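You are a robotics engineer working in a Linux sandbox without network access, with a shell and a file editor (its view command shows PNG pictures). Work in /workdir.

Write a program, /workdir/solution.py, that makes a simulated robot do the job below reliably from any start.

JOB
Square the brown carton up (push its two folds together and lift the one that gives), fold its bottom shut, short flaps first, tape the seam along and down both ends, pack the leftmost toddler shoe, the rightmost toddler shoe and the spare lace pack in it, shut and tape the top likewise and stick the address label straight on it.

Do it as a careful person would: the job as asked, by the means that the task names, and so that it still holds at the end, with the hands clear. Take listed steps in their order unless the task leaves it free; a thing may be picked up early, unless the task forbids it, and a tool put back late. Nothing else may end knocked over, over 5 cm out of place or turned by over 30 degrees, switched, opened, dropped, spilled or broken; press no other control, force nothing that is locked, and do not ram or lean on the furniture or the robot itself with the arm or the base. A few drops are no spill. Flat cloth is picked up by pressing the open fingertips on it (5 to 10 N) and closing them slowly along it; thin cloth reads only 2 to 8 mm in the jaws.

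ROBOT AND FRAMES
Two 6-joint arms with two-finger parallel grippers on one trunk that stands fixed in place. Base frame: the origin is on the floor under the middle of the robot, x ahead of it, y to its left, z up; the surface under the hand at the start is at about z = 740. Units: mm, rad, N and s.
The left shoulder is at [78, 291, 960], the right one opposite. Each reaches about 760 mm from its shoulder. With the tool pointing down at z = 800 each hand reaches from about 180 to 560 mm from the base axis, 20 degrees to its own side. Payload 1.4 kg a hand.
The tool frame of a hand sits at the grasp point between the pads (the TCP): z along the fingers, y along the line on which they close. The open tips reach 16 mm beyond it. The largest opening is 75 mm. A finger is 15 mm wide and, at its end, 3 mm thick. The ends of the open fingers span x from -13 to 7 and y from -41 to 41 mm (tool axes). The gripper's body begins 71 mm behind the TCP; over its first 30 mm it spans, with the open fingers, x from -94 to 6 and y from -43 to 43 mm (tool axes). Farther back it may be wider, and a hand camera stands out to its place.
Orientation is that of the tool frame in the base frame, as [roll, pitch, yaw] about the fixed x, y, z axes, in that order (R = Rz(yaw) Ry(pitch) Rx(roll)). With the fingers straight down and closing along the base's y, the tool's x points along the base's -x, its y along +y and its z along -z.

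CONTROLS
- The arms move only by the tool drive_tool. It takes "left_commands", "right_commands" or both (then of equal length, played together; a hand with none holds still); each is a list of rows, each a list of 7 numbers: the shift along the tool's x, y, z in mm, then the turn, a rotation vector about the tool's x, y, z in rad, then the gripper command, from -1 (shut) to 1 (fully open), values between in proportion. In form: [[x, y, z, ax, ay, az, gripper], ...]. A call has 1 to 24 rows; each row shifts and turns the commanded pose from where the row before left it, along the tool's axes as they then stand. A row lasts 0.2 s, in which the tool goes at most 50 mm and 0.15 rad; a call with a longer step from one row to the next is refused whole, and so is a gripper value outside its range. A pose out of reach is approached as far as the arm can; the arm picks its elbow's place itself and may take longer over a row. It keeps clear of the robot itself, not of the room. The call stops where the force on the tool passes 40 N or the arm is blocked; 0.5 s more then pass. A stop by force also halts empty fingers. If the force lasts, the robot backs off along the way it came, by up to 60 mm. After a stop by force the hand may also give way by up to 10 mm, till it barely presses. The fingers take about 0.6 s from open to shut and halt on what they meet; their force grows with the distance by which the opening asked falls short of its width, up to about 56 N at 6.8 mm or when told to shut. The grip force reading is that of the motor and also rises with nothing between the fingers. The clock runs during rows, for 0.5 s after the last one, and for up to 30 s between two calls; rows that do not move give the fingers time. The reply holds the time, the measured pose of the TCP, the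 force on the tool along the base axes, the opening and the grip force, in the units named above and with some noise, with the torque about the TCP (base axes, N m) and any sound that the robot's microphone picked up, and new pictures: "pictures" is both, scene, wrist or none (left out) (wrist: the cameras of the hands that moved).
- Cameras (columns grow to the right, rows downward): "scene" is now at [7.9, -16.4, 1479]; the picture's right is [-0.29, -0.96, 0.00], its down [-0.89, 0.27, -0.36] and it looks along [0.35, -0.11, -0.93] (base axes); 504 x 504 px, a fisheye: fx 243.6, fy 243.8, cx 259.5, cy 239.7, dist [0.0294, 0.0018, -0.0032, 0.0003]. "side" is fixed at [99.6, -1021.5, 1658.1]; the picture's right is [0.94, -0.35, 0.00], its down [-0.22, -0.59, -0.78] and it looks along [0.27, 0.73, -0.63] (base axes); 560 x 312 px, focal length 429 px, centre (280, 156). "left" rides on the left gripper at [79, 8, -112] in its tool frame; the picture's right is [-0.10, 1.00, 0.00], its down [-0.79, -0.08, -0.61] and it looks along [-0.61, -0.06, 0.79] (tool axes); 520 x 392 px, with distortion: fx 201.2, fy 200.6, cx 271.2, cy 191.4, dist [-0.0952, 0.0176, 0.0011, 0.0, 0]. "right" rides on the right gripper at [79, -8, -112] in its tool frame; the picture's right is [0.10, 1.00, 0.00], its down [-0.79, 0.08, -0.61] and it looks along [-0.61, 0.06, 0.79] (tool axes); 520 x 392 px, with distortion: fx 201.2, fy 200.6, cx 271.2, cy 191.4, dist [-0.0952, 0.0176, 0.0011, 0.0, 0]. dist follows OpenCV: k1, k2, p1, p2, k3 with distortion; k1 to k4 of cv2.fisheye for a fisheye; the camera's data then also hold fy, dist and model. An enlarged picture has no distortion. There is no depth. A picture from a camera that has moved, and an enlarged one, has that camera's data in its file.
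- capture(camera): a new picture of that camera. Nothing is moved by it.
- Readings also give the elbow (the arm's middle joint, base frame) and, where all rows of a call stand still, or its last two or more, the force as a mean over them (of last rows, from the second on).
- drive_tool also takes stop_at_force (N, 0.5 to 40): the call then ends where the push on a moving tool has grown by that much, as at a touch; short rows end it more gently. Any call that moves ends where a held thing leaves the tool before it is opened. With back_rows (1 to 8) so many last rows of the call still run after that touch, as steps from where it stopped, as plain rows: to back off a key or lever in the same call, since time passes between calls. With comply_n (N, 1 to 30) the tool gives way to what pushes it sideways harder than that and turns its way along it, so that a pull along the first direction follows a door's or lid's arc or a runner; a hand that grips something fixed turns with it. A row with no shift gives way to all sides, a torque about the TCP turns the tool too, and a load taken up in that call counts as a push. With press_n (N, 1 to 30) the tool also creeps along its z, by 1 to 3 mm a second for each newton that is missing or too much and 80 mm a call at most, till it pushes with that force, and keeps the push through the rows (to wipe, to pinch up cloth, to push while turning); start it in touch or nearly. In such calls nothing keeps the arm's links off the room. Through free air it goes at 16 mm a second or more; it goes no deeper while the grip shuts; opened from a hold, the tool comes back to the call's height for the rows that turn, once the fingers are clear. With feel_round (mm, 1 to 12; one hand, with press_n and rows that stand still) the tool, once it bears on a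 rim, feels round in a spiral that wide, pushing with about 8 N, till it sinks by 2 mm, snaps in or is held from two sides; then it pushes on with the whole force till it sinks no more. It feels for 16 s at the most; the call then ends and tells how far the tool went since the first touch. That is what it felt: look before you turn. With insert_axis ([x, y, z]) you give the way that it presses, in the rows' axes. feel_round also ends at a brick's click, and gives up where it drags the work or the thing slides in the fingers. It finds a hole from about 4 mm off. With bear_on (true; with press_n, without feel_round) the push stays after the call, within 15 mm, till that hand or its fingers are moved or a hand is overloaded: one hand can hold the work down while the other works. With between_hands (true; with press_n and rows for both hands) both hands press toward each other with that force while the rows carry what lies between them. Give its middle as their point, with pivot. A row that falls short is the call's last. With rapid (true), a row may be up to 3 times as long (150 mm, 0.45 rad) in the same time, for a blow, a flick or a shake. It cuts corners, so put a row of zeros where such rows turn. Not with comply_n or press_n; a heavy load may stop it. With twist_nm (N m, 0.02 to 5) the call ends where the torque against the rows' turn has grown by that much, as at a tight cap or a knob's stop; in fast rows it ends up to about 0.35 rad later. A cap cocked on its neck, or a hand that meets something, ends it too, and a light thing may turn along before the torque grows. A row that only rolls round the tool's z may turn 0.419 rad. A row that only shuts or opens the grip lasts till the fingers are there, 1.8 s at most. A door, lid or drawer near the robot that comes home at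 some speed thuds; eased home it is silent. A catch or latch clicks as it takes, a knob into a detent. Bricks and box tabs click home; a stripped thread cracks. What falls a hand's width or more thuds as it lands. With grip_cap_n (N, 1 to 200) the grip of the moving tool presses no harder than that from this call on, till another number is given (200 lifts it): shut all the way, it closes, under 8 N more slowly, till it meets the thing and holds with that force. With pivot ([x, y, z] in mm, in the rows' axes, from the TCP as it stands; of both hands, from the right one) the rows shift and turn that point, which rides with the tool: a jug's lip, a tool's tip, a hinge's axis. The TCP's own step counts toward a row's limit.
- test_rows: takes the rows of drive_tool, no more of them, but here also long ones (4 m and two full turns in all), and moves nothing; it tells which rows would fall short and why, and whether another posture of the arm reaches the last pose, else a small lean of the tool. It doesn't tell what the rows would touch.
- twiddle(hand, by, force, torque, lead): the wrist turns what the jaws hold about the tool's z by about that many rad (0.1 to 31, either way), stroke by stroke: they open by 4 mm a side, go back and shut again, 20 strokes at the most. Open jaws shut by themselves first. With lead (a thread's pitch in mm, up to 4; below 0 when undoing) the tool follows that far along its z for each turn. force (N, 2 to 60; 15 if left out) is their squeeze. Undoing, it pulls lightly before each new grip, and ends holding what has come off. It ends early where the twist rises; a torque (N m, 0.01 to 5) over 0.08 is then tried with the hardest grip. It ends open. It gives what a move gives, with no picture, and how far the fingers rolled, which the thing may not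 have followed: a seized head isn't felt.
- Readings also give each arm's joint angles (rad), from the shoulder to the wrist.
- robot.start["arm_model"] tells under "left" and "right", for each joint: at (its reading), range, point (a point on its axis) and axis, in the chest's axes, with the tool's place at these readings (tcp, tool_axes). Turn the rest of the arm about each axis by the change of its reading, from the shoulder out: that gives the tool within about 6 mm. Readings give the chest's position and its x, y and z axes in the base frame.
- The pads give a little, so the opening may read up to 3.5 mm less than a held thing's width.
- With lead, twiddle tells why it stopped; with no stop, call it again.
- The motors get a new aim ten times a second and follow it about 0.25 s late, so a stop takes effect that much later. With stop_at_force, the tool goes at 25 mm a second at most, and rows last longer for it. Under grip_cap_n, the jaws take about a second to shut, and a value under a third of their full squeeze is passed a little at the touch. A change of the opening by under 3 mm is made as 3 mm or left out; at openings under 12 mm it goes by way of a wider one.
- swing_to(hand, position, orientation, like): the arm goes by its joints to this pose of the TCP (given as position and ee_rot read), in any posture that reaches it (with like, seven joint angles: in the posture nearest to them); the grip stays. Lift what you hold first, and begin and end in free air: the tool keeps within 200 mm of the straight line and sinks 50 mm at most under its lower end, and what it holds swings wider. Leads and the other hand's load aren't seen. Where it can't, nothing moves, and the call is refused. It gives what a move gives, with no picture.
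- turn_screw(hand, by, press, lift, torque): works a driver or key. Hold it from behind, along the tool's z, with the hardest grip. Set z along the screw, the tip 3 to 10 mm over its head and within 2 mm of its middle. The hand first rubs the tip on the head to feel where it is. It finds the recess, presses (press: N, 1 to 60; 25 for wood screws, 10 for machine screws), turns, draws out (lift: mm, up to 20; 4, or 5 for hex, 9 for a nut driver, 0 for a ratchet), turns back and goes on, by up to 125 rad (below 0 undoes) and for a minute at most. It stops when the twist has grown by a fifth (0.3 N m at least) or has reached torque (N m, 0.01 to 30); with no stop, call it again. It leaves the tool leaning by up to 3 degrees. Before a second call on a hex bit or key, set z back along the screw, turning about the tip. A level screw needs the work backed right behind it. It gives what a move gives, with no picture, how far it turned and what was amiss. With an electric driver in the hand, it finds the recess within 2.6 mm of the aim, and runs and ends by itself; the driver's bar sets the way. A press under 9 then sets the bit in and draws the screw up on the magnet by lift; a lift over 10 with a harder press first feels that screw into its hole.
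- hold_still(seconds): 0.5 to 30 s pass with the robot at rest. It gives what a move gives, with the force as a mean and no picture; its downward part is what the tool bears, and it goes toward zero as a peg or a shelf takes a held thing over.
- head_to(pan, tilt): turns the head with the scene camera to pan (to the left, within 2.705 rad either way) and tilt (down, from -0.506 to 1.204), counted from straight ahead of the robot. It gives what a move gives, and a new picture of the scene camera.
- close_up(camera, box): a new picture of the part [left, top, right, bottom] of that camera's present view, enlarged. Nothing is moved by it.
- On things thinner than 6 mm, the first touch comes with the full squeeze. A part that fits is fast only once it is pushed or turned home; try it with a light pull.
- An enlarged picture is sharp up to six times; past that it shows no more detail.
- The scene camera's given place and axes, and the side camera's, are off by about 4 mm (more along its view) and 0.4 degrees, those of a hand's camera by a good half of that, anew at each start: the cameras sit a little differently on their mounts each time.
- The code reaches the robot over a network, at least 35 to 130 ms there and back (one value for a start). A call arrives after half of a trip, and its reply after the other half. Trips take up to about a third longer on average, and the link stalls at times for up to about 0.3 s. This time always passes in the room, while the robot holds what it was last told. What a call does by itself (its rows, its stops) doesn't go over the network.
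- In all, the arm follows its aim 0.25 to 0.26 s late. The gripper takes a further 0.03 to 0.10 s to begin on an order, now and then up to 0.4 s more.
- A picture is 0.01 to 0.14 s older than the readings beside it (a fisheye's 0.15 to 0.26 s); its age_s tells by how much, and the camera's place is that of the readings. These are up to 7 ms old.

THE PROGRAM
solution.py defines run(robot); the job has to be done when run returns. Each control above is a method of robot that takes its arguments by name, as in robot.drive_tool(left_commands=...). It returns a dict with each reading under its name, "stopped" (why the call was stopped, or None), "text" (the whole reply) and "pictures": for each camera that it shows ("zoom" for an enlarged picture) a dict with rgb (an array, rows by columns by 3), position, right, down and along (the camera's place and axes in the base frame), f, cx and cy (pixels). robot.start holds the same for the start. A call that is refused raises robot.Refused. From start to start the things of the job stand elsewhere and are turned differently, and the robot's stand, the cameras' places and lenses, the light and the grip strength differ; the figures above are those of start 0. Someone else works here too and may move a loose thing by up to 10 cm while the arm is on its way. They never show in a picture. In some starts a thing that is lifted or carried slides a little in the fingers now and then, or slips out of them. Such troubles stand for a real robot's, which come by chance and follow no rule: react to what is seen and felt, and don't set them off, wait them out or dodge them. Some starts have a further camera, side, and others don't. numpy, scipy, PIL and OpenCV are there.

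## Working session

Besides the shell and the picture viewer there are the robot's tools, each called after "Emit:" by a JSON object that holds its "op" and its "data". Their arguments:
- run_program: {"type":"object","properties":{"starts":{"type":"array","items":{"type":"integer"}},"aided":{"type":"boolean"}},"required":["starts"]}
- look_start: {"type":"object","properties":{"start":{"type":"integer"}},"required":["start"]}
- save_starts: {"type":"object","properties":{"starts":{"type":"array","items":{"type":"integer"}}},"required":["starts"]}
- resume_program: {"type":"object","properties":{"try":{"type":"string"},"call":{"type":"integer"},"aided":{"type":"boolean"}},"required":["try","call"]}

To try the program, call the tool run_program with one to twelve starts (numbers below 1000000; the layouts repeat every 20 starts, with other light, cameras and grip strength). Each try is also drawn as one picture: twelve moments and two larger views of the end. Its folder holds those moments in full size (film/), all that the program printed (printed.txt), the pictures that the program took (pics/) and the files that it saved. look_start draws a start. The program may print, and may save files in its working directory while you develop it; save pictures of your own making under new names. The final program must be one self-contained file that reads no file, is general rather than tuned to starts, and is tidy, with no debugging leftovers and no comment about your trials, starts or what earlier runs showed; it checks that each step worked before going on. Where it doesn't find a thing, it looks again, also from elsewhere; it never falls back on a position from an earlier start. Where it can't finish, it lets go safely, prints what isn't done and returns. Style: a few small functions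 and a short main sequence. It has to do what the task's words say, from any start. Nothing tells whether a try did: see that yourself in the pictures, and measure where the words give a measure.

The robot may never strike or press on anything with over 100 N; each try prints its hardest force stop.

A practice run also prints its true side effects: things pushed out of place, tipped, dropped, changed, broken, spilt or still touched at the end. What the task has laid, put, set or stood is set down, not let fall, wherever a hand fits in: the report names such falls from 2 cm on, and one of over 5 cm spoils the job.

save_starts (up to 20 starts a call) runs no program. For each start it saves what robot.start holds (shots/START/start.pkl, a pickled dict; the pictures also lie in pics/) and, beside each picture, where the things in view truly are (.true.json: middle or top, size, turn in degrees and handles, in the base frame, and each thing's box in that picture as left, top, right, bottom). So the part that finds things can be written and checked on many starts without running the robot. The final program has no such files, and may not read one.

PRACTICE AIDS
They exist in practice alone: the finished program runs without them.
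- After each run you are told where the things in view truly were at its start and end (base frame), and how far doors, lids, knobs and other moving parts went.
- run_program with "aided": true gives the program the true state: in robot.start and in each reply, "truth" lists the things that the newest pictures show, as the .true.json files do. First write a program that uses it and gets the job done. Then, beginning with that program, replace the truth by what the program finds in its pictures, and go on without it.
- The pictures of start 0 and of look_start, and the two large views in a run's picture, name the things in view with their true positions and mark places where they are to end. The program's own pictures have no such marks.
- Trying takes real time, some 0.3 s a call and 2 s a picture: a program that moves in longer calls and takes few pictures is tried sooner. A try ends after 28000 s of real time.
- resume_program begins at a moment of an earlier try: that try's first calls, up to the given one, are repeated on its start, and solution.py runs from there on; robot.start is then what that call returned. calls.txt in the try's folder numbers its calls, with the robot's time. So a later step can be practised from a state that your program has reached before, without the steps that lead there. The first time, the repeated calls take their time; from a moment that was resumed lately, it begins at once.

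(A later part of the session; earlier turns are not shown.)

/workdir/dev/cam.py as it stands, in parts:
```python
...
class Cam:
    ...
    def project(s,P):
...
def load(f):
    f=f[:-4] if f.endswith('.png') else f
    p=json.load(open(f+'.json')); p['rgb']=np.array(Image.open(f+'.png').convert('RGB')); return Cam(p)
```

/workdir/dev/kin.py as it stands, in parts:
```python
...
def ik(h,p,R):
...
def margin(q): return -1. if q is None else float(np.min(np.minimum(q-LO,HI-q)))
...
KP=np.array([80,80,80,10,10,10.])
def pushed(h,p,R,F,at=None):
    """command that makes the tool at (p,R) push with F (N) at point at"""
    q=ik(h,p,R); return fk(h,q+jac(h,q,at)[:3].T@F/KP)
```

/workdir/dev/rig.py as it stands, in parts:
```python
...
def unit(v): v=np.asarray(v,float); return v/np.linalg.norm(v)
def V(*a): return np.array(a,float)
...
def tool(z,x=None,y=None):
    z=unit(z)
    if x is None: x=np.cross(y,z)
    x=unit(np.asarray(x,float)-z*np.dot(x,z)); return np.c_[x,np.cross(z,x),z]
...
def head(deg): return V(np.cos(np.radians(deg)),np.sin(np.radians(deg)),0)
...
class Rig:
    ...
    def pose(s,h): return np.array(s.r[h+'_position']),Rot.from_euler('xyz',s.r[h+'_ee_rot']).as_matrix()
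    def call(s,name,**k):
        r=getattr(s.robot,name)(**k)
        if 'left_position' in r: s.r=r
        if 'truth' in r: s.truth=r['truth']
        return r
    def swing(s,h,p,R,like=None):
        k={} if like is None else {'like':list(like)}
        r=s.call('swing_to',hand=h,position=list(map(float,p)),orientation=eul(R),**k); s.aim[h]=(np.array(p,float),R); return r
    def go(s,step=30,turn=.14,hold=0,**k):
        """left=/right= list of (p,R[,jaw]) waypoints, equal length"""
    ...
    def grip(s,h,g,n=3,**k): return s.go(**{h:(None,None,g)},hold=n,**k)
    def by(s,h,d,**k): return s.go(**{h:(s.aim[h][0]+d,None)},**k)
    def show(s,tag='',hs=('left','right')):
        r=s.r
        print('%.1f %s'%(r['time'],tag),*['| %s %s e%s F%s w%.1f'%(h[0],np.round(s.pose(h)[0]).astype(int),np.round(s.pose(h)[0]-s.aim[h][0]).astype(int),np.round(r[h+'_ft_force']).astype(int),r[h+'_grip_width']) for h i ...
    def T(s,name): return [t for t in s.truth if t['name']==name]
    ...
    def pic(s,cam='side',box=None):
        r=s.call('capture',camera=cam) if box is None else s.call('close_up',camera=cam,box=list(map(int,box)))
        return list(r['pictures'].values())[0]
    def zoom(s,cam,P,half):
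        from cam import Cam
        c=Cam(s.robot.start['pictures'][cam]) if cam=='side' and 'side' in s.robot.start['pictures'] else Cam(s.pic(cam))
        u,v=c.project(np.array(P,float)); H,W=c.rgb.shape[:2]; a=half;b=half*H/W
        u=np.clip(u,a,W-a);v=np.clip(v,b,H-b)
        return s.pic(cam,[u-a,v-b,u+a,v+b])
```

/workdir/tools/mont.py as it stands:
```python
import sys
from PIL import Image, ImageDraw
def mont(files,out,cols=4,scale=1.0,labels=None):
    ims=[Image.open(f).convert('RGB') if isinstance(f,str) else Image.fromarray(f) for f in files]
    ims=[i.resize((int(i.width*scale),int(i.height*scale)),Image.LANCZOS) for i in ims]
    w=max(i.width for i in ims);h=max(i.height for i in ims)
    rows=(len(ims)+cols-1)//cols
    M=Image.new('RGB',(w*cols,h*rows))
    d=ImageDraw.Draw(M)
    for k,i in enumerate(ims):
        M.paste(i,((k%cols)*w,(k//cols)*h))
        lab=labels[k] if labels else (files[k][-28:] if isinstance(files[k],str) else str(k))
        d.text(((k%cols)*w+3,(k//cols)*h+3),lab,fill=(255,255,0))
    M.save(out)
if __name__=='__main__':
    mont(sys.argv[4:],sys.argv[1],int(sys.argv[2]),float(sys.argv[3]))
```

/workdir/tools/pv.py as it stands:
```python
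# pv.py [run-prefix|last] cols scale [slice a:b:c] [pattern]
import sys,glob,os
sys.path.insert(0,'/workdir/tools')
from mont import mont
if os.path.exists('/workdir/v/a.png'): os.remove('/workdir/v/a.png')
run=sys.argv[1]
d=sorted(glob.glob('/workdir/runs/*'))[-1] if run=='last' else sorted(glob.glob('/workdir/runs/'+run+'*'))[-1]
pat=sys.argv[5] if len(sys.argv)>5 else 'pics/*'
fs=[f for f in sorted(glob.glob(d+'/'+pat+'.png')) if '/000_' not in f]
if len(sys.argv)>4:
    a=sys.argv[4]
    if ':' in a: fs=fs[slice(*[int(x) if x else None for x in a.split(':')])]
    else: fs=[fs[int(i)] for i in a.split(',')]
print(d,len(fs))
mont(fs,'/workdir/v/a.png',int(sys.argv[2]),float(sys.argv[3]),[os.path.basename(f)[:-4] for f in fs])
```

Emit:
{"op": "run_program", "data": {"starts": [3], "aided": true}}

```text
start 3: the program ran to its end; ended at 25 s after 20 calls; force stops 0; side effects: shoe carton is still touched; shoe carton right is still touched; picture: runs/007_start3/film.png
truly, at the start (base frame, mm): brown carton middle [405.0, -44.0, 742.0], turned -102.0 degrees; toddler shoe middle [570.0, 231.0, 771.0], turned -128.0 degrees; brown carton inside top [362.0, -34.0, 828.0], turned -102.0 degrees; toddler shoe middle [501.0, 129.0, 771.0], turned -113.0 degrees; spare lace pack middle [434.0, 261.0, 754.0], turned -31.0 degrees; address label middle [673.0, 30.0, 815.0], turned -102.0 degrees; brown carton front bottom flap middle [313.0, -24.0, 742.0], turned to 0.0 degrees (shut 90.0, open 0.0); brown carton left bottom flap middle [325.0, 10.0, 749.0], turned to 0.0 degrees (shut 90.0, open 0.0); brown carton back bottom flap middle [278.0, -190.0, 752.0], turned to 0.0 degrees (shut 90.0, open 0.0); brown carton right bottom flap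 middle [274.0, -225.0, 745.0], turned to -0.0 degrees (shut 90.0, open 0.0); brown carton left wall middle [413.0, -9.0, 749.0], turned to 2.0 degrees (shut 90.0, open 0.0); brown carton back wall middle [370.0, -210.0, 752.0], turned to 178.0 degrees (shut 90.0, open 0.0); brown carton right wall middle [362.0, -244.0, 745.0], turned to 2.0 degrees (shut 90.0, open 0.0); brown carton left top flap middle [500.0, -28.0, 749.0], turned to 0.0 degrees (shut 90.0, open 0.0); brown carton front top flap middle [497.0, -63.0, 742.0], turned to 0.0 degrees (shut 90.0, open 0.0); brown carton back top flap middle [461.0, -229.0, 752.0], turned to 0.0 degrees (shut 90.0, open 0.0)
truly, at the end (base frame, mm): brown carton middle [402.0, -40.0, 751.0], turned -103.0 degrees; toddler shoe middle [570.0, 231.0, 771.0], turned -128.0 degrees; brown carton inside top [360.0, -23.0, 837.0], turned -103.0 degrees; toddler shoe middle [501.0, 130.0, 771.0], turned -114.0 degrees; spare lace pack middle [434.0, 261.0, 754.0], turned -31.0 degrees; address label middle [673.0, 30.0, 815.0], turned -102.0 degrees; brown carton left wall middle [411.0, -6.0, 755.0], turned to 2.0 degrees (shut 90.0, open 0.0); brown carton right wall middle [355.0, -239.0, 769.0], turned to 2.0 degrees (shut 90.0, open 0.0); brown carton left top flap middle [498.0, -26.0, 755.0], turned to 0.0 degrees (shut 90.0, open 0.0); brown carton back wall middle [363.0, -204.0, 773.0], turned to 178.0 degrees (shut 90.0, open 0.0); brown carton left bottom flap middle [323.0, 15.0, 755.0], turned to 0.0 degrees (shut 90.0, open 0.0); brown carton right bottom flap middle [267.0, -218.0, 769.0], turned to -0.0 degrees (shut 90.0, open 0.0); red tape gun middle [248.0, -484.0, 769.0], turned 53.0 degrees; brown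 carton front top flap middle [494.0, -62.0, 751.0], turned to -0.0 degrees (shut 90.0, open 0.0); brown carton back top flap middle [454.0, -226.0, 773.0], turned to 0.0 degrees (shut 90.0, open 0.0); brown carton front bottom flap middle [311.0, -18.0, 751.0], turned to -0.0 degrees (shut 90.0, open 0.0)
truly, parts that move: brown carton front bottom flap turns from 90 (shut) to 0 (open) degrees: 0 at the start, 0 to 0 on the way, -0 at the end; brown carton left bottom flap turns from 90 (shut) to 0 (open) degrees: 0 at the start, 0 to 0 on the way, 0 at the end; brown carton back bottom flap turns from 90 (shut) to 0 (open) degrees: 0 at the start, 0 to 0 on the way, 0 at the end; brown carton right bottom flap turns from 90 (shut) to 0 (open) degrees: -0 at the start, -0 to -0 on the way, -0 at the end; brown carton left wall turns from 90 (shut) to 0 (open) degrees: 2 at the start, 2 to 2 on the way, 2 at the end; brown carton back wall turns from 90 (shut) to 0 (open) degrees: 178 at the start, 178 to 178 on the way, 178 at the end; brown carton right wall turns from 90 (shut) to 0 (open) degrees: 2 at the start, 2 to 2 on the way, 2 at the end; brown carton left top flap turns from 90 (shut) to 0 (open) degrees: 0 at the start, 0 to 0 on the way, 0 at the end
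7.8 in | l [438  83 760] e[6 7 8] F[-2  4  4] w0.0 | r [ 349 -336  756] e[ 4 -7  4] F[ 2 -4  2] w0.0
10.3 (5, 0) | l [437  82 760] e[ 7 16  0] F[-4  5  3] w0.0 | r [ 349 -334  759] e[  0 -16  -4] F[-3 -2  0] w0.0
     [(2.0, [363.0, -242.0, 746.0]), (2.0, [412.0, -7.0, 749.0])]
12.4 (10, 0) | l [437  81 761] e[14 35 -8] F[4 9 2] w0.0 | r [ 349 -333  759] e[  2 -32 -12] F[-2 -8  0] w0.0
     [(2.0, [363.0, -242.0, 746.0]), (2.0, [412.0, -7.0, 749.0])]
14.2 (10, 15) | l [437  81 761] e[14 35 -8] F[4 9 1] w0.0 | r [ 346 -332  769] e[ -2 -32 -19] F[-1 -8 -3] w0.0
     [(2.0, [360.0, -241.0, 754.0]), (2.0, [412.0, -7.0, 751.0])]
16.2 (15, 15) | l [436  79 761] e[ 21  52 -16] F[ 3 13  2] w0.0 | r [ 346 -330  771] e[ -1 -47 -26] F[ -3 -12  -2] w0.0
     [(2.0, [360.0, -241.0, 755.0]), (2.0, [412.0, -6.0, 751.0])]
18.3 (20, 15) | l [435  78 762] e[ 28  69 -25] F[ 1 18  2] w0.0 | r [ 346 -329  771] e[  0 -61 -34] F[ -3 -16  -1] w0.0
     [(2.0, [359.0, -241.0, 755.0]), (2.0, [412.0, -6.0, 751.0])]
20.3 (25, 15) | l [434  77 762] e[ 37  84 -35] F[ 5 22  2] w0.0 | r [ 346 -328  772] e[  1 -74 -44] F[ -4 -21  -3] w0.0
     [(2.0, [359.0, -241.0, 756.0]), (2.0, [412.0, -6.0, 751.0])]
22.1 (28, 15) | l [434  76 763] e[ 42  93 -41] F[ 5 24  2] w0.0 | r [ 346 -327  773] e[  1 -81 -49] F[ -5 -24  -1] w0.0
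     [(2.0, [359.0, -241.0, 757.0]), (2.0, [412.0, -6.0, 752.0])]
23.9 (28, 30) | l [434  76 763] e[ 42  93 -41] F[ 4 24  2] w0.0 | r [ 341 -325  789] e[ -4 -79 -48] F[ -5 -22  -1] w0.0
     [(2.0, [355.0, -239.0, 769.0]), (2.0, [411.0, -6.0, 755.0])]
```

```bash
cd /workdir; python3 tools/pv.py last 4 0.9 0: 'pics/*zoom'
```

```text
/workdir/runs/007_start3 4
```

View /workdir/v/a.png

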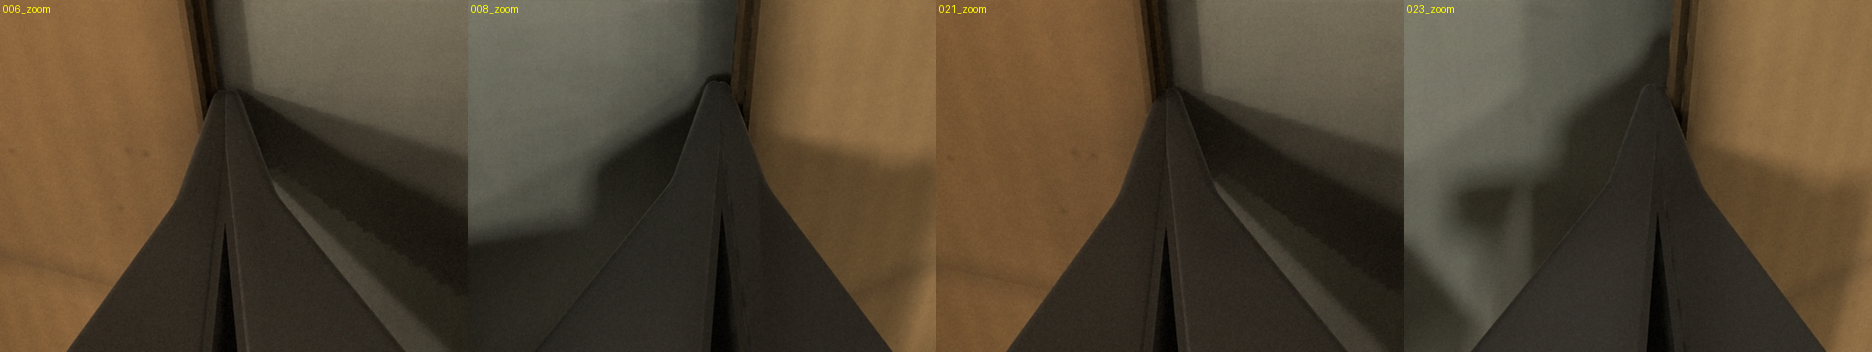

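```bash
cd /workdir
cat > solution.py <<'E'
import sys; sys.path.insert(0,'/workdir/dev')
from rig import *
def run(robot):
    g=Rig(robot)
    t=g.T('brown carton left wall')[0]; yaw=g.T('brown carton inside')[0]['yaw']
    a=head(yaw); u=np.cross(Z,a)   # a: to the right, u: away (top)
    L=V(*t['centre'])-a*85; L[2]=740   # left fold
    def ang(): 
        w=g.T('brown carton right wall')+g.T('brown carton left wall')
        print('    ',[(t['now'],t['centre']) for t in w]); return w[0]['now']
    Rl=tool(-Z+a*.6,x=-u); Rr=tool(-Z,x=-u)
    g.go(left=(L-a*30+Z*100,Rl,-1),right=(L+a*440+Z*100,Rr,-1))
    g.go(left=(L-a*30+Z*10,Rl,-1),right=(L+a*440+Z*13,Rr,-1),step=12)
    g.go(left=(L-a*2+Z*12,None),right=(L+a*408+Z*14,None),step=4,hold=2); g.show('in')
    pl,pr=g.pose('left')[0],g.pose('right')[0]
    g.pic('scene')
    for F,up in ((10,0),(15,5),(25,10),(30,25)):
        g.go(left=pushed('left',pl,Rl,a*F-Z*2),right=pushed('right',pr+Z*up,Rr,-a*F+Z*(up>0)),step=6,hold=3); g.show((F,up))
        if ang()>8 or g.r['stopped']: return
    g.zoom('right',g.pose('right')[0],50)
    g.go(left=(pl-a*10,Rl),right=(pr+a*15,Rr),step=10)
    Rr=tool(-Z-a*.35,x=-a)
    g.go(right=[(pr+a*30+Z*60,None),(pr+a*30+Z*60,Rr),(pr+a*30,Rr)])
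    for dz in (0,2,4,6,8):
        g.go(right=(pr+a*14+Z*dz,Rr),left=(pl,Rl),step=5,hold=2); g.show(('dz',dz))
        g.go(left=pushed('left',pl,Rl,a*25-Z*2),right=pushed('right',pr+a*8+Z*dz,Rr,-a*25),step=8,hold=3); g.show()
        if ang()>8 or g.r['stopped']: break
        g.go(right=(pr+a*30+Z*dz,Rr),left=(pl,Rl),step=10)
    g.zoom('right',g.pose('right')[0],80)
E
```

```text
(no output)
```

Emit:
{"op": "run_program", "data": {"starts": [3], "aided": true}}

```text
start 3: the program ran to its end; ended at 18 s after 8 calls; force stops 0; side effects: shoe carton is still touched; shoe carton back is still touched; picture: runs/008_start3/film.png
truly, at the start (base frame, mm): brown carton middle [405.0, -44.0, 742.0], turned -102.0 degrees; toddler shoe middle [570.0, 231.0, 771.0], turned -128.0 degrees; brown carton inside top [362.0, -34.0, 828.0], turned -102.0 degrees; toddler shoe middle [501.0, 129.0, 771.0], turned -113.0 degrees; spare lace pack middle [434.0, 261.0, 754.0], turned -31.0 degrees; address label middle [673.0, 30.0, 815.0], turned -102.0 degrees; brown carton front bottom flap middle [313.0, -24.0, 742.0], turned to 0.0 degrees (shut 90.0, open 0.0); brown carton left bottom flap middle [325.0, 10.0, 749.0], turned to 0.0 degrees (shut 90.0, open 0.0); brown carton back bottom flap middle [278.0, -190.0, 752.0], turned to 0.0 degrees (shut 90.0, open 0.0); brown carton right bottom flap middle [274.0, -225.0, 745.0], turned to -0.0 degrees (shut 90.0, open 0.0); brown carton left wall middle [413.0, -9.0, 749.0], turned to 2.0 degrees (shut 90.0, open 0.0); brown carton back wall middle [370.0, -210.0, 752.0], turned to 178.0 degrees (shut 90.0, open 0.0); brown carton right wall middle [362.0, -244.0, 745.0], turned to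 2.0 degrees (shut 90.0, open 0.0); brown carton left top flap middle [500.0, -28.0, 749.0], turned to 0.0 degrees (shut 90.0, open 0.0); brown carton front top flap middle [497.0, -63.0, 742.0], turned to 0.0 degrees (shut 90.0, open 0.0); brown carton back top flap middle [461.0, -229.0, 752.0], turned to 0.0 degrees (shut 90.0, open 0.0)
truly, at the end (base frame, mm): brown carton middle [404.0, -43.0, 742.0], turned -104.0 degrees; toddler shoe middle [570.0, 231.0, 771.0], turned -128.0 degrees; brown carton inside top [361.0, -32.0, 828.0], turned -104.0 degrees; toddler shoe middle [501.0, 130.0, 771.0], turned -114.0 degrees; spare lace pack middle [434.0, 261.0, 754.0], turned -31.0 degrees; address label middle [673.0, 30.0, 815.0], turned -102.0 degrees; brown carton right wall middle [356.0, -241.0, 756.0], turned to 9.8 degrees (shut 90.0, open 0.0); brown carton left wall middle [413.0, -7.0, 760.0], turned to 9.8 degrees (shut 90.0, open 0.0); brown carton back wall middle [365.0, -206.0, 774.0], turned to 170.2 degrees (shut 90.0, open 0.0); brown carton left top flap middle [500.0, -28.0, 760.0], turned to 0.0 degrees (shut 90.0, open 0.0); brown carton left bottom flap middle [325.0, 14.0, 760.0], turned to 0.0 degrees (shut 90.0, open 0.0); brown carton right bottom flap middle [269.0, -220.0, 756.0], turned to -0.0 degrees (shut 90.0, open 0.0); brown carton back top flap middle [456.0, -228.0, 774.0], turned to 0.0 degrees (shut 90.0, open 0.0); brown carton back bottom flap middle [274.0, -184.0, 774.0], turned to 0.0 degrees (shut 90.0, open 0.0); brown carton front top flap middle [495.0, -65.0, 742.0], turned to 0.0 degrees (shut 90.0, open 0.0); brown carton front bottom flap middle [313.0, -21.0, 742.0], turned to 0.0 degrees (shut 90.0, open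 0.0)
truly, parts that move: brown carton front bottom flap turns from 90 (shut) to 0 (open) degrees: 0 at the start, 0 to 0 on the way, 0 at the end; brown carton left bottom flap turns from 90 (shut) to 0 (open) degrees: 0 at the start, 0 to 0 on the way, 0 at the end; brown carton back bottom flap turns from 90 (shut) to 0 (open) degrees: 0 at the start, 0 to 0 on the way, 0 at the end; brown carton right bottom flap turns from 90 (shut) to 0 (open) degrees: -0 at the start, -0 to -0 on the way, -0 at the end; brown carton left wall turns from 90 (shut) to 0 (open) degrees: 2 at the start, 2 to 9.8 on the way, 9.8 at the end; brown carton back wall turns from 90 (shut) to 0 (open) degrees: 178 at the start, 170.2 to 178 on the way, 170.2 at the end; brown carton right wall turns from 90 (shut) to 0 (open) degrees: 2 at the start, 2 to 9.8 on the way, 9.8 at the end; brown carton left top flap turns from 90 (shut) to 0 (open) degrees: 0 at the start, 0 to 0 on the way, 0 at the end
8.0 in | l [439  88 760] e[ 8 12  8] F[0 5 4] w0.0 | r [ 344 -333  756] e[-2 -8  2] F[-4 -2  1] w0.0
10.6 (10, 0) | l [433  79 761] e[ 9 28 -8] F[-5  8  2] w0.0 | r [ 344 -329  756] e[-11 -34  -3] F[-3 -7  1] w0.0
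     [(2.0, [361.0, -245.0, 745.0]), (2.0, [413.0, -10.0, 749.0])]
12.6 (15, 5) | l [433  78 761] e[ 17  46 -16] F[ 1 11  2] w0.0 | r [ 342 -326  758] e[-18 -51 -12] F[ -1 -11  -3] w0.0
     [(2.0, [359.0, -243.0, 746.0]), (2.0, [413.0, -9.0, 749.0])]
15.4 (25, 10) | l [431  76 762] e[ 32  78 -35] F[ 0 21  3] w0.0 | r [ 340 -323  763] e[-25 -85 -23] F[ -3 -20  -2] w0.0
     [(4.4, [357.0, -242.0, 748.0]), (4.4, [413.0, -8.0, 752.0])]
17.7 (30, 25) | l [430  75 763] e[ 42  93 -45] F[ 4 24  2] w0.0 | r [ 340 -320  779] e[ -28 -100  -29] F[ -7 -24   0] w0.0
     [(9.8, [356.0, -241.0, 756.0]), (9.8, [413.0, -7.0, 760.0])]
```

```bash
cd /workdir
cat > solution.py <<'E'
import sys; sys.path.insert(0,'/workdir/dev')
from rig import *
def run(robot):
    g=Rig(robot)
    t=g.T('brown carton left wall')[0]; yaw=g.T('brown carton inside')[0]['yaw']
    a=head(yaw); u=np.cross(Z,a)   # a: to the right, u: away (top)
    L=V(*t['centre'])-a*85; L[2]=740   # left fold
    def ang(): 
        w=g.T('brown carton right wall')+g.T('brown carton left wall')+g.T('brown carton back wall')
        print('    ',[(t['now'],t['centre']) for t in w]); return w[0]['now']
    Rl=tool(-Z+a*.75,x=-u); Rr=tool(-Z,x=-u)
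    g.go(left=(L-a*30+Z*100,Rl,-1),right=(L+a*440+Z*100,Rr,-1))
    g.go(left=(L-a*30+Z*10,Rl,-1),right=(L+a*440+Z*13,Rr,-1),step=12)
    g.go(left=(L-a*2+Z*12,None),right=(L+a*408+Z*14,None),step=4,hold=2)
    g.go(left=pushed('left',g.pose('left')[0],Rl,a*8-Z*2),right=pushed('right',g.pose('right')[0],Rr,-a*8),step=6,hold=2); g.show('in')
    pl,pr=g.pose('left')[0],g.pose('right')[0]
    g.pic('scene')
    for F,th in ((25,3),(25,8),(15,15),(8,25),(5,40),(4,60),(3,80),(3,95),(3,105)):
        k=np.radians(th); p=pr+a*170*(np.cos(k)-1)+Z*170*np.sin(k); d=unit(p-pl)
        g.go(left=pushed('left',pl,Rl,a*F-Z*2),right=pushed('right',p,tool(-Z-a*np.tan(np.radians(min(th/2,40))),x=-u),-d*F),step=6,hold=1); g.show((F,th)); ang()
        if g.r['stopped']: return
    g.pic('scene'); g.pic('right')
    g.by('right',a*100,step=10); g.pic('scene'); g.show('rel'); ang()
    g.call('hold_still',seconds=10); ang(); g.pic('left')
E
```

```text
(no output)
```

Emit:
{"op": "run_program", "data": {"starts": [3], "aided": true}}

```text
start 3: the program ran to its end; ended at 45 s after 20 calls; force stops 0; side effects: shoe carton left is still touched; shoe carton right top is still touched; picture: runs/009_start3/film.png
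truly, at the start (base frame, mm): brown carton middle [405.0, -44.0, 742.0], turned -102.0 degrees; toddler shoe middle [570.0, 231.0, 771.0], turned -128.0 degrees; brown carton inside top [362.0, -34.0, 828.0], turned -102.0 degrees; toddler shoe middle [501.0, 129.0, 771.0], turned -113.0 degrees; spare lace pack middle [434.0, 261.0, 754.0], turned -31.0 degrees; address label middle [673.0, 30.0, 815.0], turned -102.0 degrees; brown carton front bottom flap middle [313.0, -24.0, 742.0], turned to 0.0 degrees (shut 90.0, open 0.0); brown carton left bottom flap middle [325.0, 10.0, 749.0], turned to 0.0 degrees (shut 90.0, open 0.0); brown carton back bottom flap middle [278.0, -190.0, 752.0], turned to 0.0 degrees (shut 90.0, open 0.0); brown carton right bottom flap middle [274.0, -225.0, 745.0], turned to -0.0 degrees (shut 90.0, open 0.0); brown carton left wall middle [413.0, -9.0, 749.0], turned to 2.0 degrees (shut 90.0, open 0.0); brown carton back wall middle [370.0, -210.0, 752.0], turned to 178.0 degrees (shut 90.0, open 0.0); brown carton right wall middle [362.0, -244.0, 745.0], turned to 2.0 degrees (shut 90.0, open 0.0); brown carton left top flap middle [500.0, -28.0, 749.0], turned to 0.0 degrees (shut 90.0, open 0.0); brown carton front top flap middle [497.0, -63.0, 742.0], turned to 0.0 degrees (shut 90.0, open 0.0); brown carton back top flap middle [461.0, -229.0, 752.0], turned to 0.0 degrees (shut 90.0, open 0.0)
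truly, at the end (base frame, mm): brown carton middle [405.0, -43.0, 795.0], turned -103.0 degrees; toddler shoe middle [570.0, 231.0, 771.0], turned -128.0 degrees; brown carton inside top [368.0, 4.0, 872.0], turned -103.0 degrees; toddler shoe middle [501.0, 130.0, 771.0], turned -113.0 degrees; spare lace pack middle [434.0, 261.0, 754.0], turned -31.0 degrees; address label middle [673.0, 30.0, 815.0], turned -102.0 degrees; brown carton right wall middle [370.0, -189.0, 923.0], turned to 34.8 degrees (shut 90.0, open 0.0); brown carton left wall middle [419.0, 25.0, 819.0], turned to 34.8 degrees (shut 90.0, open 0.0); brown carton right top flap middle [458.0, -208.0, 924.0], turned to 0.3 degrees (shut 90.0, open 0.0); brown carton right bottom flap middle [283.0, -170.0, 921.0], turned to -0.0 degrees (shut 90.0, open 0.0); brown carton back wall middle [385.0, -121.0, 947.0], turned to 145.2 degrees (shut 90.0, open 0.0); brown carton left top flap middle [507.0, 6.0, 821.0], turned to 0.0 degrees (shut 90.0, open 0.0); brown carton left bottom flap middle [331.0, 44.0, 818.0], turned to 0.0 degrees (shut 90.0, open 0.0); brown carton back top flap middle [476.0, -141.0, 949.0], turned to 0.0 degrees (shut 90.0, open 0.0); brown carton back bottom flap middle [293.0, -101.0, 945.0], turned to 0.0 degrees (shut 90.0, open 0.0); brown carton front top flap middle [496.0, -62.0, 797.0], turned to 0.0 degrees (shut 90.0, open 0.0)
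truly, parts that move: brown carton front bottom flap turns from 90 (shut) to 0 (open) degrees: 0 at the start, 0 to 0 on the way, 0 at the end; brown carton left bottom flap turns from 90 (shut) to 0 (open) degrees: 0 at the start, 0 to 0 on the way, 0 at the end; brown carton back bottom flap turns from 90 (shut) to 0 (open) degrees: 0 at the start, 0 to 0 on the way, 0 at the end; brown carton right bottom flap turns from 90 (shut) to 0 (open) degrees: -0 at the start, -0 to -0 on the way, -0 at the end; brown carton left wall turns from 90 (shut) to 0 (open) degrees: 2 at the start, 2 to 62.5 on the way, 34.8 at the end; brown carton back wall turns from 90 (shut) to 0 (open) degrees: 178 at the start, 117.5 to 178 on the way, 145.2 at the end; brown carton right wall turns from 90 (shut) to 0 (open) degrees: 2 at the start, 2 to 62.5 on the way, 34.8 at the end; brown carton left top flap turns from 90 (shut) to 0 (open) degrees: 0 at the start, 0 to 0 on the way, 0 at the end
10.2 in | l [438  76 763] e[11 25 -4] F[-5  9  2] w0.0 | r [ 344 -332  756] e[ -9 -29  -2] F[-2 -6  0] w0.0
13.7 (25, 3) | l [435  72 764] e[ 38  79 -35] F[ 4 24  3] w0.0 | r [ 339 -327  760] e[-28 -90 -24] F[ -6 -21  -2] w0.0
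     [(3.5, [355.0, -246.0, 747.0]), (3.5, [410.0, -12.0, 751.0]), (176.5, [363.0, -212.0, 756.0])]
15.2 (25, 8) | l [435  72 764] e[ 38  79 -35] F[ 4 23  1] w0.0 | r [ 338 -326  775] e[-25 -89 -26] F[ -6 -20   0] w0.0
     [(8.4, [354.0, -246.0, 754.0]), (8.4, [410.0, -12.0, 758.0]), (171.6, [363.0, -210.0, 770.0])]
17.4 (15, 15) | l [437  74 764] e[ 22  49 -17] F[ 6 13  2] w0.0 | r [ 338 -325  793] e[-19 -53 -17] F[ -4 -11  -1] w0.0
     [(14.7, [354.0, -244.0, 763.0]), (14.7, [411.0, -10.0, 767.0]), (165.3, [363.0, -207.0, 789.0])]
19.2 (8, 25) | l [438  76 763] e[12 26 -6] F[1 8 2] w0.0 | r [ 341 -318  821] e[-12 -30 -11] F[-4 -6 -1] w0.0
     [(24.8, [356.0, -240.0, 778.0]), (24.8, [412.0, -5.0, 781.0]), (155.2, [366.0, -198.0, 817.0])]
21.5 (5, 40) | l [439  77 762] e[ 9 16 -1] F[1 5 1] w0.0 | r [ 346 -299  856] e[ -9 -21 -12] F[-1 -6  0] w0.0
     [(38.7, [359.0, -230.0, 795.0]), (38.7, [415.0, 6.0, 798.0]), (141.3, [372.0, -177.0, 852.0])]
24.1 (4, 60) | l [439  77 761] e[ 8 13  0] F[2 3 1] w0.0 | r [ 360 -250  895] e[ -4 -10  -9] F[-1 -4 -2] w0.0
     [(62.5, [366.0, -206.0, 819.0]), (62.5, [422.0, 31.0, 820.0]), (117.5, [385.0, -125.0, 896.0])]
26.7 (3, 80) | l [439  78 761] e[7 9 1] F[0 1 1] w0.0 | r [ 372 -197  916] e[-2 -7 -6] F[ 1 -4  0] w0.0
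     [(52.1, [368.0, -183.0, 899.0]), (52.1, [424.0, 42.0, 825.0]), (127.9, [389.0, -97.0, 943.0])]
29.1 (3, 95) | l [440  78 761] e[ 7 10  1] F[1 3 1] w0.0 | r [ 381 -155  923] e[-2 -7  0] F[-5 -2 -1] w0.0
     [(44.0, [373.0, -152.0, 952.0]), (44.0, [425.0, 50.0, 827.0]), (136.0, [393.0, -70.0, 973.0])]
31.0 (3, 105) | l [440  78 761] e[ 7 10  1] F[1 3 2] w0.0 | r [ 387 -125  921] e[-2 -6  3] F[-4 -3  1] w0.0
     [(35.4, [375.0, -129.0, 982.0]), (35.4, [425.0, 51.0, 827.0]), (144.6, [394.0, -57.0, 988.0])]
33.9 rel | l [437  74 762] e[5 6 2] F[-1  2  2] w0.0 | r [ 370 -216  913] e[ 2  2 -5] F[ 3  0 -2] w0.0
     [(34.8, [370.0, -189.0, 923.0]), (34.8, [419.0, 25.0, 819.0]), (145.2, [385.0, -121.0, 947.0])]
     [(34.8, [370.0, -189.0, 923.0]), (34.8, [419.0, 25.0, 819.0]), (145.2, [385.0, -121.0, 947.0])]
```

```bash
cd /workdir
python3 - <<'E'
import sys;sys.path[:0]=['dev','tools']
from cam import *;from mont import mont
from rig import *
def rect(c,o,ex,ey,w,h,res):
    X,Y=np.meshgrid(np.arange(-w,w,res),np.arange(h,-h,-res))
    uv=c.project(o+X[...,None]*ex+Y[...,None]*ey).astype(np.float32)
    im=cv2.remap(c.rgb,uv[...,0],uv[...,1],cv2.INTER_CUBIC); im=np.clip(im*1.5,0,255).astype(np.uint8)
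    for x in range(-w+w%50,w,50): im[::6,int((x+w)/res)]=(0,255,255)
    for y in range(-h+h%50,h,50): im[min(int((h-y)/res),len(im)-1),::6]=(0,255,255)
    return im
ex=head(54);ey=np.cross(Z,ex)
ims=[rect(load('runs/002_start0/pics/010_zoom'),V(212,-561,z),ex,ey,200,100,.5) for z in(769,795)]
ims+=[rect(load('runs/003_start0/pics/024_zoom'),V(212,-561,z),ex,ey,200,100,.5) for z in(742,795)]
ims+=[rect(load('runs/003_start0/pics/031_zoom'),V(212,-561,z),ex,ey,200,100,.5) for z in(742,795)]
mont(ims,'v/a.png',2,1.0)
E
```

```text
(no output)
```

View /workdir/v/a.png

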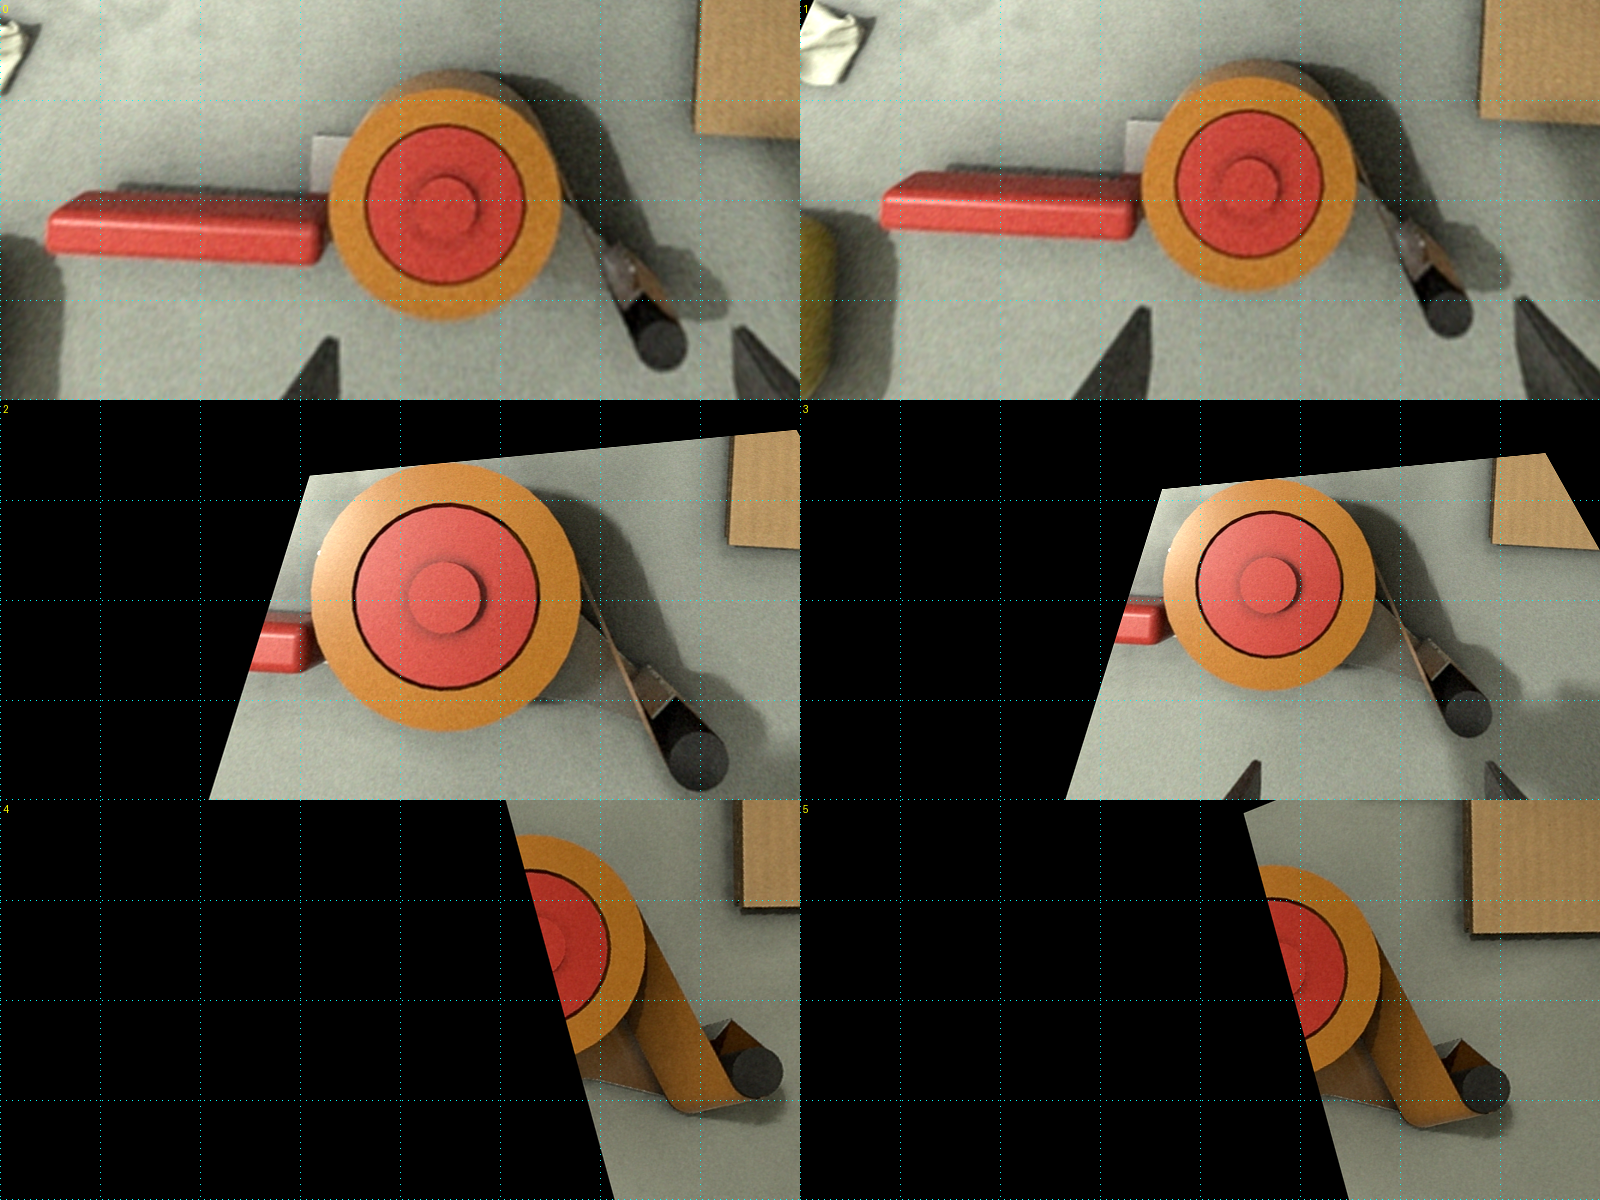

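```bash
cd /workdir
cat > dev/gun.py <<'E'
from rig import *
ROLLER=V(141,-50,0); GRASP=V(-55,-5,0)
def grasp_R(gam):
    k=np.radians(gam); return tool(V(np.sin(k),0,-np.cos(k)),x=V(np.cos(k),0,np.sin(k)))
def gun_R(e,alpha):
    k=np.radians(alpha); h=e*np.cos(k)+Z*np.sin(k); zg=-np.cross(e,Z); X=-h
    return np.c_[X,np.cross(zg,X),zg]
def gun_tool(roller,e,alpha,gam,grasp=GRASP):
    G=gun_R(e,alpha); return roller+G@(grasp-ROLLER),G@grasp_R(gam)
E
python3 - <<'E'
import sys;sys.path[:0]=['dev']
from gun import *
for gam in (0,30):
  for ed in (78,110,140,168):
    print(gam,ed,[[round(margin(ik('right',*gun_tool(V(390,-130,766)+head(ed)*s,head(ed),al,gam))),2) for al in (20,60,90,130)] for s in (-100,50)])
E
```

```text
0 78 [[0.01, 0.2, -0.05, -1.18], [0.21, 0.28, 0.28, -0.87]]
0 110 [[-0.4, 0.12, 0.21, -0.05], [0.02, 0.22, 0.15, -0.4]]
0 140 [[-0.85, 0.19, 0.37, 0.35], [-0.63, 0.02, 0.21, 0.01]]
0 168 [[-0.77, 0.19, 0.12, 0.08], [-2.59, 0.0, 0.2, 0.12]]
30 78 [[-0.01, 0.5, 0.45, 0.18], [-1.0, 0.42, 0.74, 0.05]]
30 110 [[0.33, 0.55, 0.66, 0.48], [0.15, 0.67, 0.61, 0.51]]
30 140 [[-0.08, 0.53, 0.78, 0.36], [0.37, 0.44, 0.65, 0.42]]
30 168 [[-0.6, 0.72, 0.54, -1.0], [-0.92, 0.3, 0.6, 0.01]]
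```

```bash
cd /workdir; cat > solution.py <<'E'
import sys; sys.path.insert(0,'/workdir/dev')
from gun import *
def run(robot):
    g=Rig(robot)
    g.go(left=(V(400,150,950),tool(-Z,x=-head(-20))),right=(V(300,-420,950),tool(-Z,x=head(80))))
    g.pic('scene'); g.pic('right')
    t=g.T('red tape gun')[0]; print(t)
    X=head(t['yaw']); G=np.c_[X,np.cross(Z,X),Z]; p=V(*t['centre'])+G@GRASP; R=G@grasp_R(30)
    g.go(right=[(p-R[:,2]*100,R,.4)]); g.go(right=(p,R),step=10,hold=1); g.show('at',['right']); g.pic('right')
    g.grip('right',-1); g.show('grip',['right']); print(g.T('red tape gun'))
    g.by('right',Z*120,step=10,hold=3); g.show('lift',['right']); g.pic('scene'); print(g.T('red tape gun'))
    e=head(102+8); S=V(365,-230,766)
    P,R=gun_tool(S+Z*80,e,60,30)
    g.go(right=[(g.aim['right'][0]+Z*100,None),(P,R)],hold=2); g.show('over',['right']); g.pic('scene'); print(g.T('red tape gun'), g.pose('right'))
    g.swing('left',V(420,-20,830),tool(head(-120)*.3-Z*1,x=-head(-110)))
    g.pic('left'); g.pic('right')
E
```

```text
(no output)
```

Emit:
{"op": "run_program", "data": {"starts": [3], "aided": true}}

```text
start 3: the program ran to its end; ended at 19 s after 15 calls; force stops 0; side effects: parcel gun is still touched; picture: runs/010_start3/film.png
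truly, at the start (base frame, mm): brown carton middle [405.0, -44.0, 742.0], turned -102.0 degrees; toddler shoe middle [570.0, 231.0, 771.0], turned -128.0 degrees; brown carton inside top [362.0, -34.0, 828.0], turned -102.0 degrees; toddler shoe middle [501.0, 129.0, 771.0], turned -113.0 degrees; spare lace pack middle [434.0, 261.0, 754.0], turned -31.0 degrees; address label middle [673.0, 30.0, 815.0], turned -102.0 degrees; brown carton front bottom flap middle [313.0, -24.0, 742.0], turned to 0.0 degrees (shut 90.0, open 0.0); brown carton left bottom flap middle [325.0, 10.0, 749.0], turned to 0.0 degrees (shut 90.0, open 0.0); brown carton back bottom flap middle [278.0, -190.0, 752.0], turned to 0.0 degrees (shut 90.0, open 0.0); brown carton right bottom flap middle [274.0, -225.0, 745.0], turned to -0.0 degrees (shut 90.0, open 0.0); brown carton left wall middle [413.0, -9.0, 749.0], turned to 2.0 degrees (shut 90.0, open 0.0); brown carton back wall middle [370.0, -210.0, 752.0], turned to 178.0 degrees (shut 90.0, open 0.0); brown carton right wall middle [362.0, -244.0, 745.0], turned to 2.0 degrees (shut 90.0, open 0.0); brown carton left top flap middle [500.0, -28.0, 749.0], turned to 0.0 degrees (shut 90.0, open 0.0); brown carton front top flap middle [497.0, -63.0, 742.0], turned to 0.0 degrees (shut 90.0, open 0.0); brown carton back top flap middle [461.0, -229.0, 752.0], turned to 0.0 degrees (shut 90.0, open 0.0)
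truly, at the end (base frame, mm): brown carton middle [405.0, -44.0, 742.0], turned -102.0 degrees; toddler shoe middle [570.0, 231.0, 771.0], turned -128.0 degrees; brown carton inside top [362.0, -34.0, 828.0], turned -102.0 degrees; toddler shoe middle [501.0, 129.0, 771.0], turned -113.0 degrees; spare lace pack middle [434.0, 261.0, 754.0], turned -31.0 degrees; address label middle [673.0, 30.0, 815.0], turned -102.0 degrees; red tape gun middle [236.0, -519.0, 926.0], turned 32.0 degrees; brown carton left wall middle [413.0, -9.0, 749.0], turned to 2.0 degrees (shut 90.0, open 0.0); brown carton left top flap middle [500.0, -28.0, 749.0], turned to 0.0 degrees (shut 90.0, open 0.0); brown carton front top flap middle [497.0, -63.0, 742.0], turned to 0.0 degrees (shut 90.0, open 0.0); brown carton left bottom flap middle [325.0, 10.0, 749.0], turned to 0.0 degrees (shut 90.0, open 0.0); brown carton front bottom flap middle [313.0, -24.0, 742.0], turned to 0.0 degrees (shut 90.0, open 0.0); shoe wipe middle [165.0, -674.0, 747.0], its own corners [[159.0, -665.0, 749.0], [160.0, -677.0, 744.0], [172.0, -684.0, 746.0], [173.0, -676.0, 741.0]], 49% lying open; brown carton back wall middle [370.0, -210.0, 752.0], turned to 178.0 degrees (shut 90.0, open 0.0); brown carton back top flap middle [461.0, -229.0, 752.0], turned to 0.0 degrees (shut 90.0, open 0.0); brown carton back bottom flap middle [278.0, -190.0, 752.0], turned to 0.0 degrees (shut 90.0, open 0.0)
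truly, parts that move: brown carton front bottom flap turns from 90 (shut) to 0 (open) degrees: 0 at the start, 0 to 0 on the way, 0 at the end; brown carton left bottom flap turns from 90 (shut) to 0 (open) degrees: 0 at the start, 0 to 0 on the way, 0 at the end; brown carton back bottom flap turns from 90 (shut) to 0 (open) degrees: 0 at the start, 0 to 0 on the way, 0 at the end; brown carton right bottom flap turns from 90 (shut) to 0 (open) degrees: -0 at the start, -0 to -0 on the way, -0 at the end; brown carton left wall turns from 90 (shut) to 0 (open) degrees: 2 at the start, 2 to 2 on the way, 2 at the end; brown carton back wall turns from 90 (shut) to 0 (open) degrees: 178 at the start, 178 to 178 on the way, 178 at the end; brown carton right wall turns from 90 (shut) to 0 (open) degrees: 2 at the start, 2 to 2 on the way, 2 at the end; brown carton left top flap turns from 90 (shut) to 0 (open) degrees: 0 at the start, 0 to 0 on the way, 0 at the end
{'name': 'red tape gun', 'centre': [242.0, -484.0, 769.0], 'size': [307.0, 125.0, 58.0], 'yaw': 49.0, 'tilt': 0, 'foot_top_z': [740.0, 798.0], 'handles': [[194.0, -566.0, 769.0]]}
8.5 at | r [ 207 -531  774] e[-3 -2  4] F[ 0 -2  0] w53.0
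10.5 grip | r [ 208 -532  773] e[-1 -3  4] F[-2 -3  1] w21.8
[{'name': 'red tape gun', 'centre': [237.0, -479.0, 769.0], 'size': [307.0, 125.0, 58.0], 'yaw': 46.0, 'tilt': 1, 'foot_top_z': [740.0, 799.0], 'handles': [[185.0, -558.0, 769.0]]}]
14.1 lift | r [ 205 -536  871] e[ -5  -7 -18] F[ 1  1 -7] w21.8
[{'name': 'red tape gun', 'centre': [231.0, -483.0, 864.0], 'size': [307.0, 125.0, 58.0], 'yaw': 48.0, 'tilt': 3, 'foot_top_z': [827.0, 901.0], 'handles': [[181.0, -563.0, 868.0]]}]
   ! ['right hand out of reach, approached as far as the arm can: row 5 (row 5: joint 4 at its end (1 is at the shoulder); short by 17.0 mm and 0.14 rad)']
17.5 over | r [ 197 -561  928] e[-148 -386 -110] F[ 1  4 -4] w21.8
[{'name': 'red tape gun', 'centre': [236.0, -519.0, 926.0], 'size': [307.0, 125.0, 58.0], 'yaw': 32.0, 'tilt': 15, 'foot_top_z': [880.0, 973.0], 'handles': [[165.0, -582.0, 921.0]]}] (array([ 196.8, -561. ,  927.9]), array([[ 0.78,  0.54,  0.32],
       [ 0.37, -0.81,  0.45],
       [ 0.5 , -0.23, -0.83]]))
```

```bash
cd /workdir; python3 tools/pv.py last 3 1 2:
```

```text
/workdir/runs/010_start3 5
```

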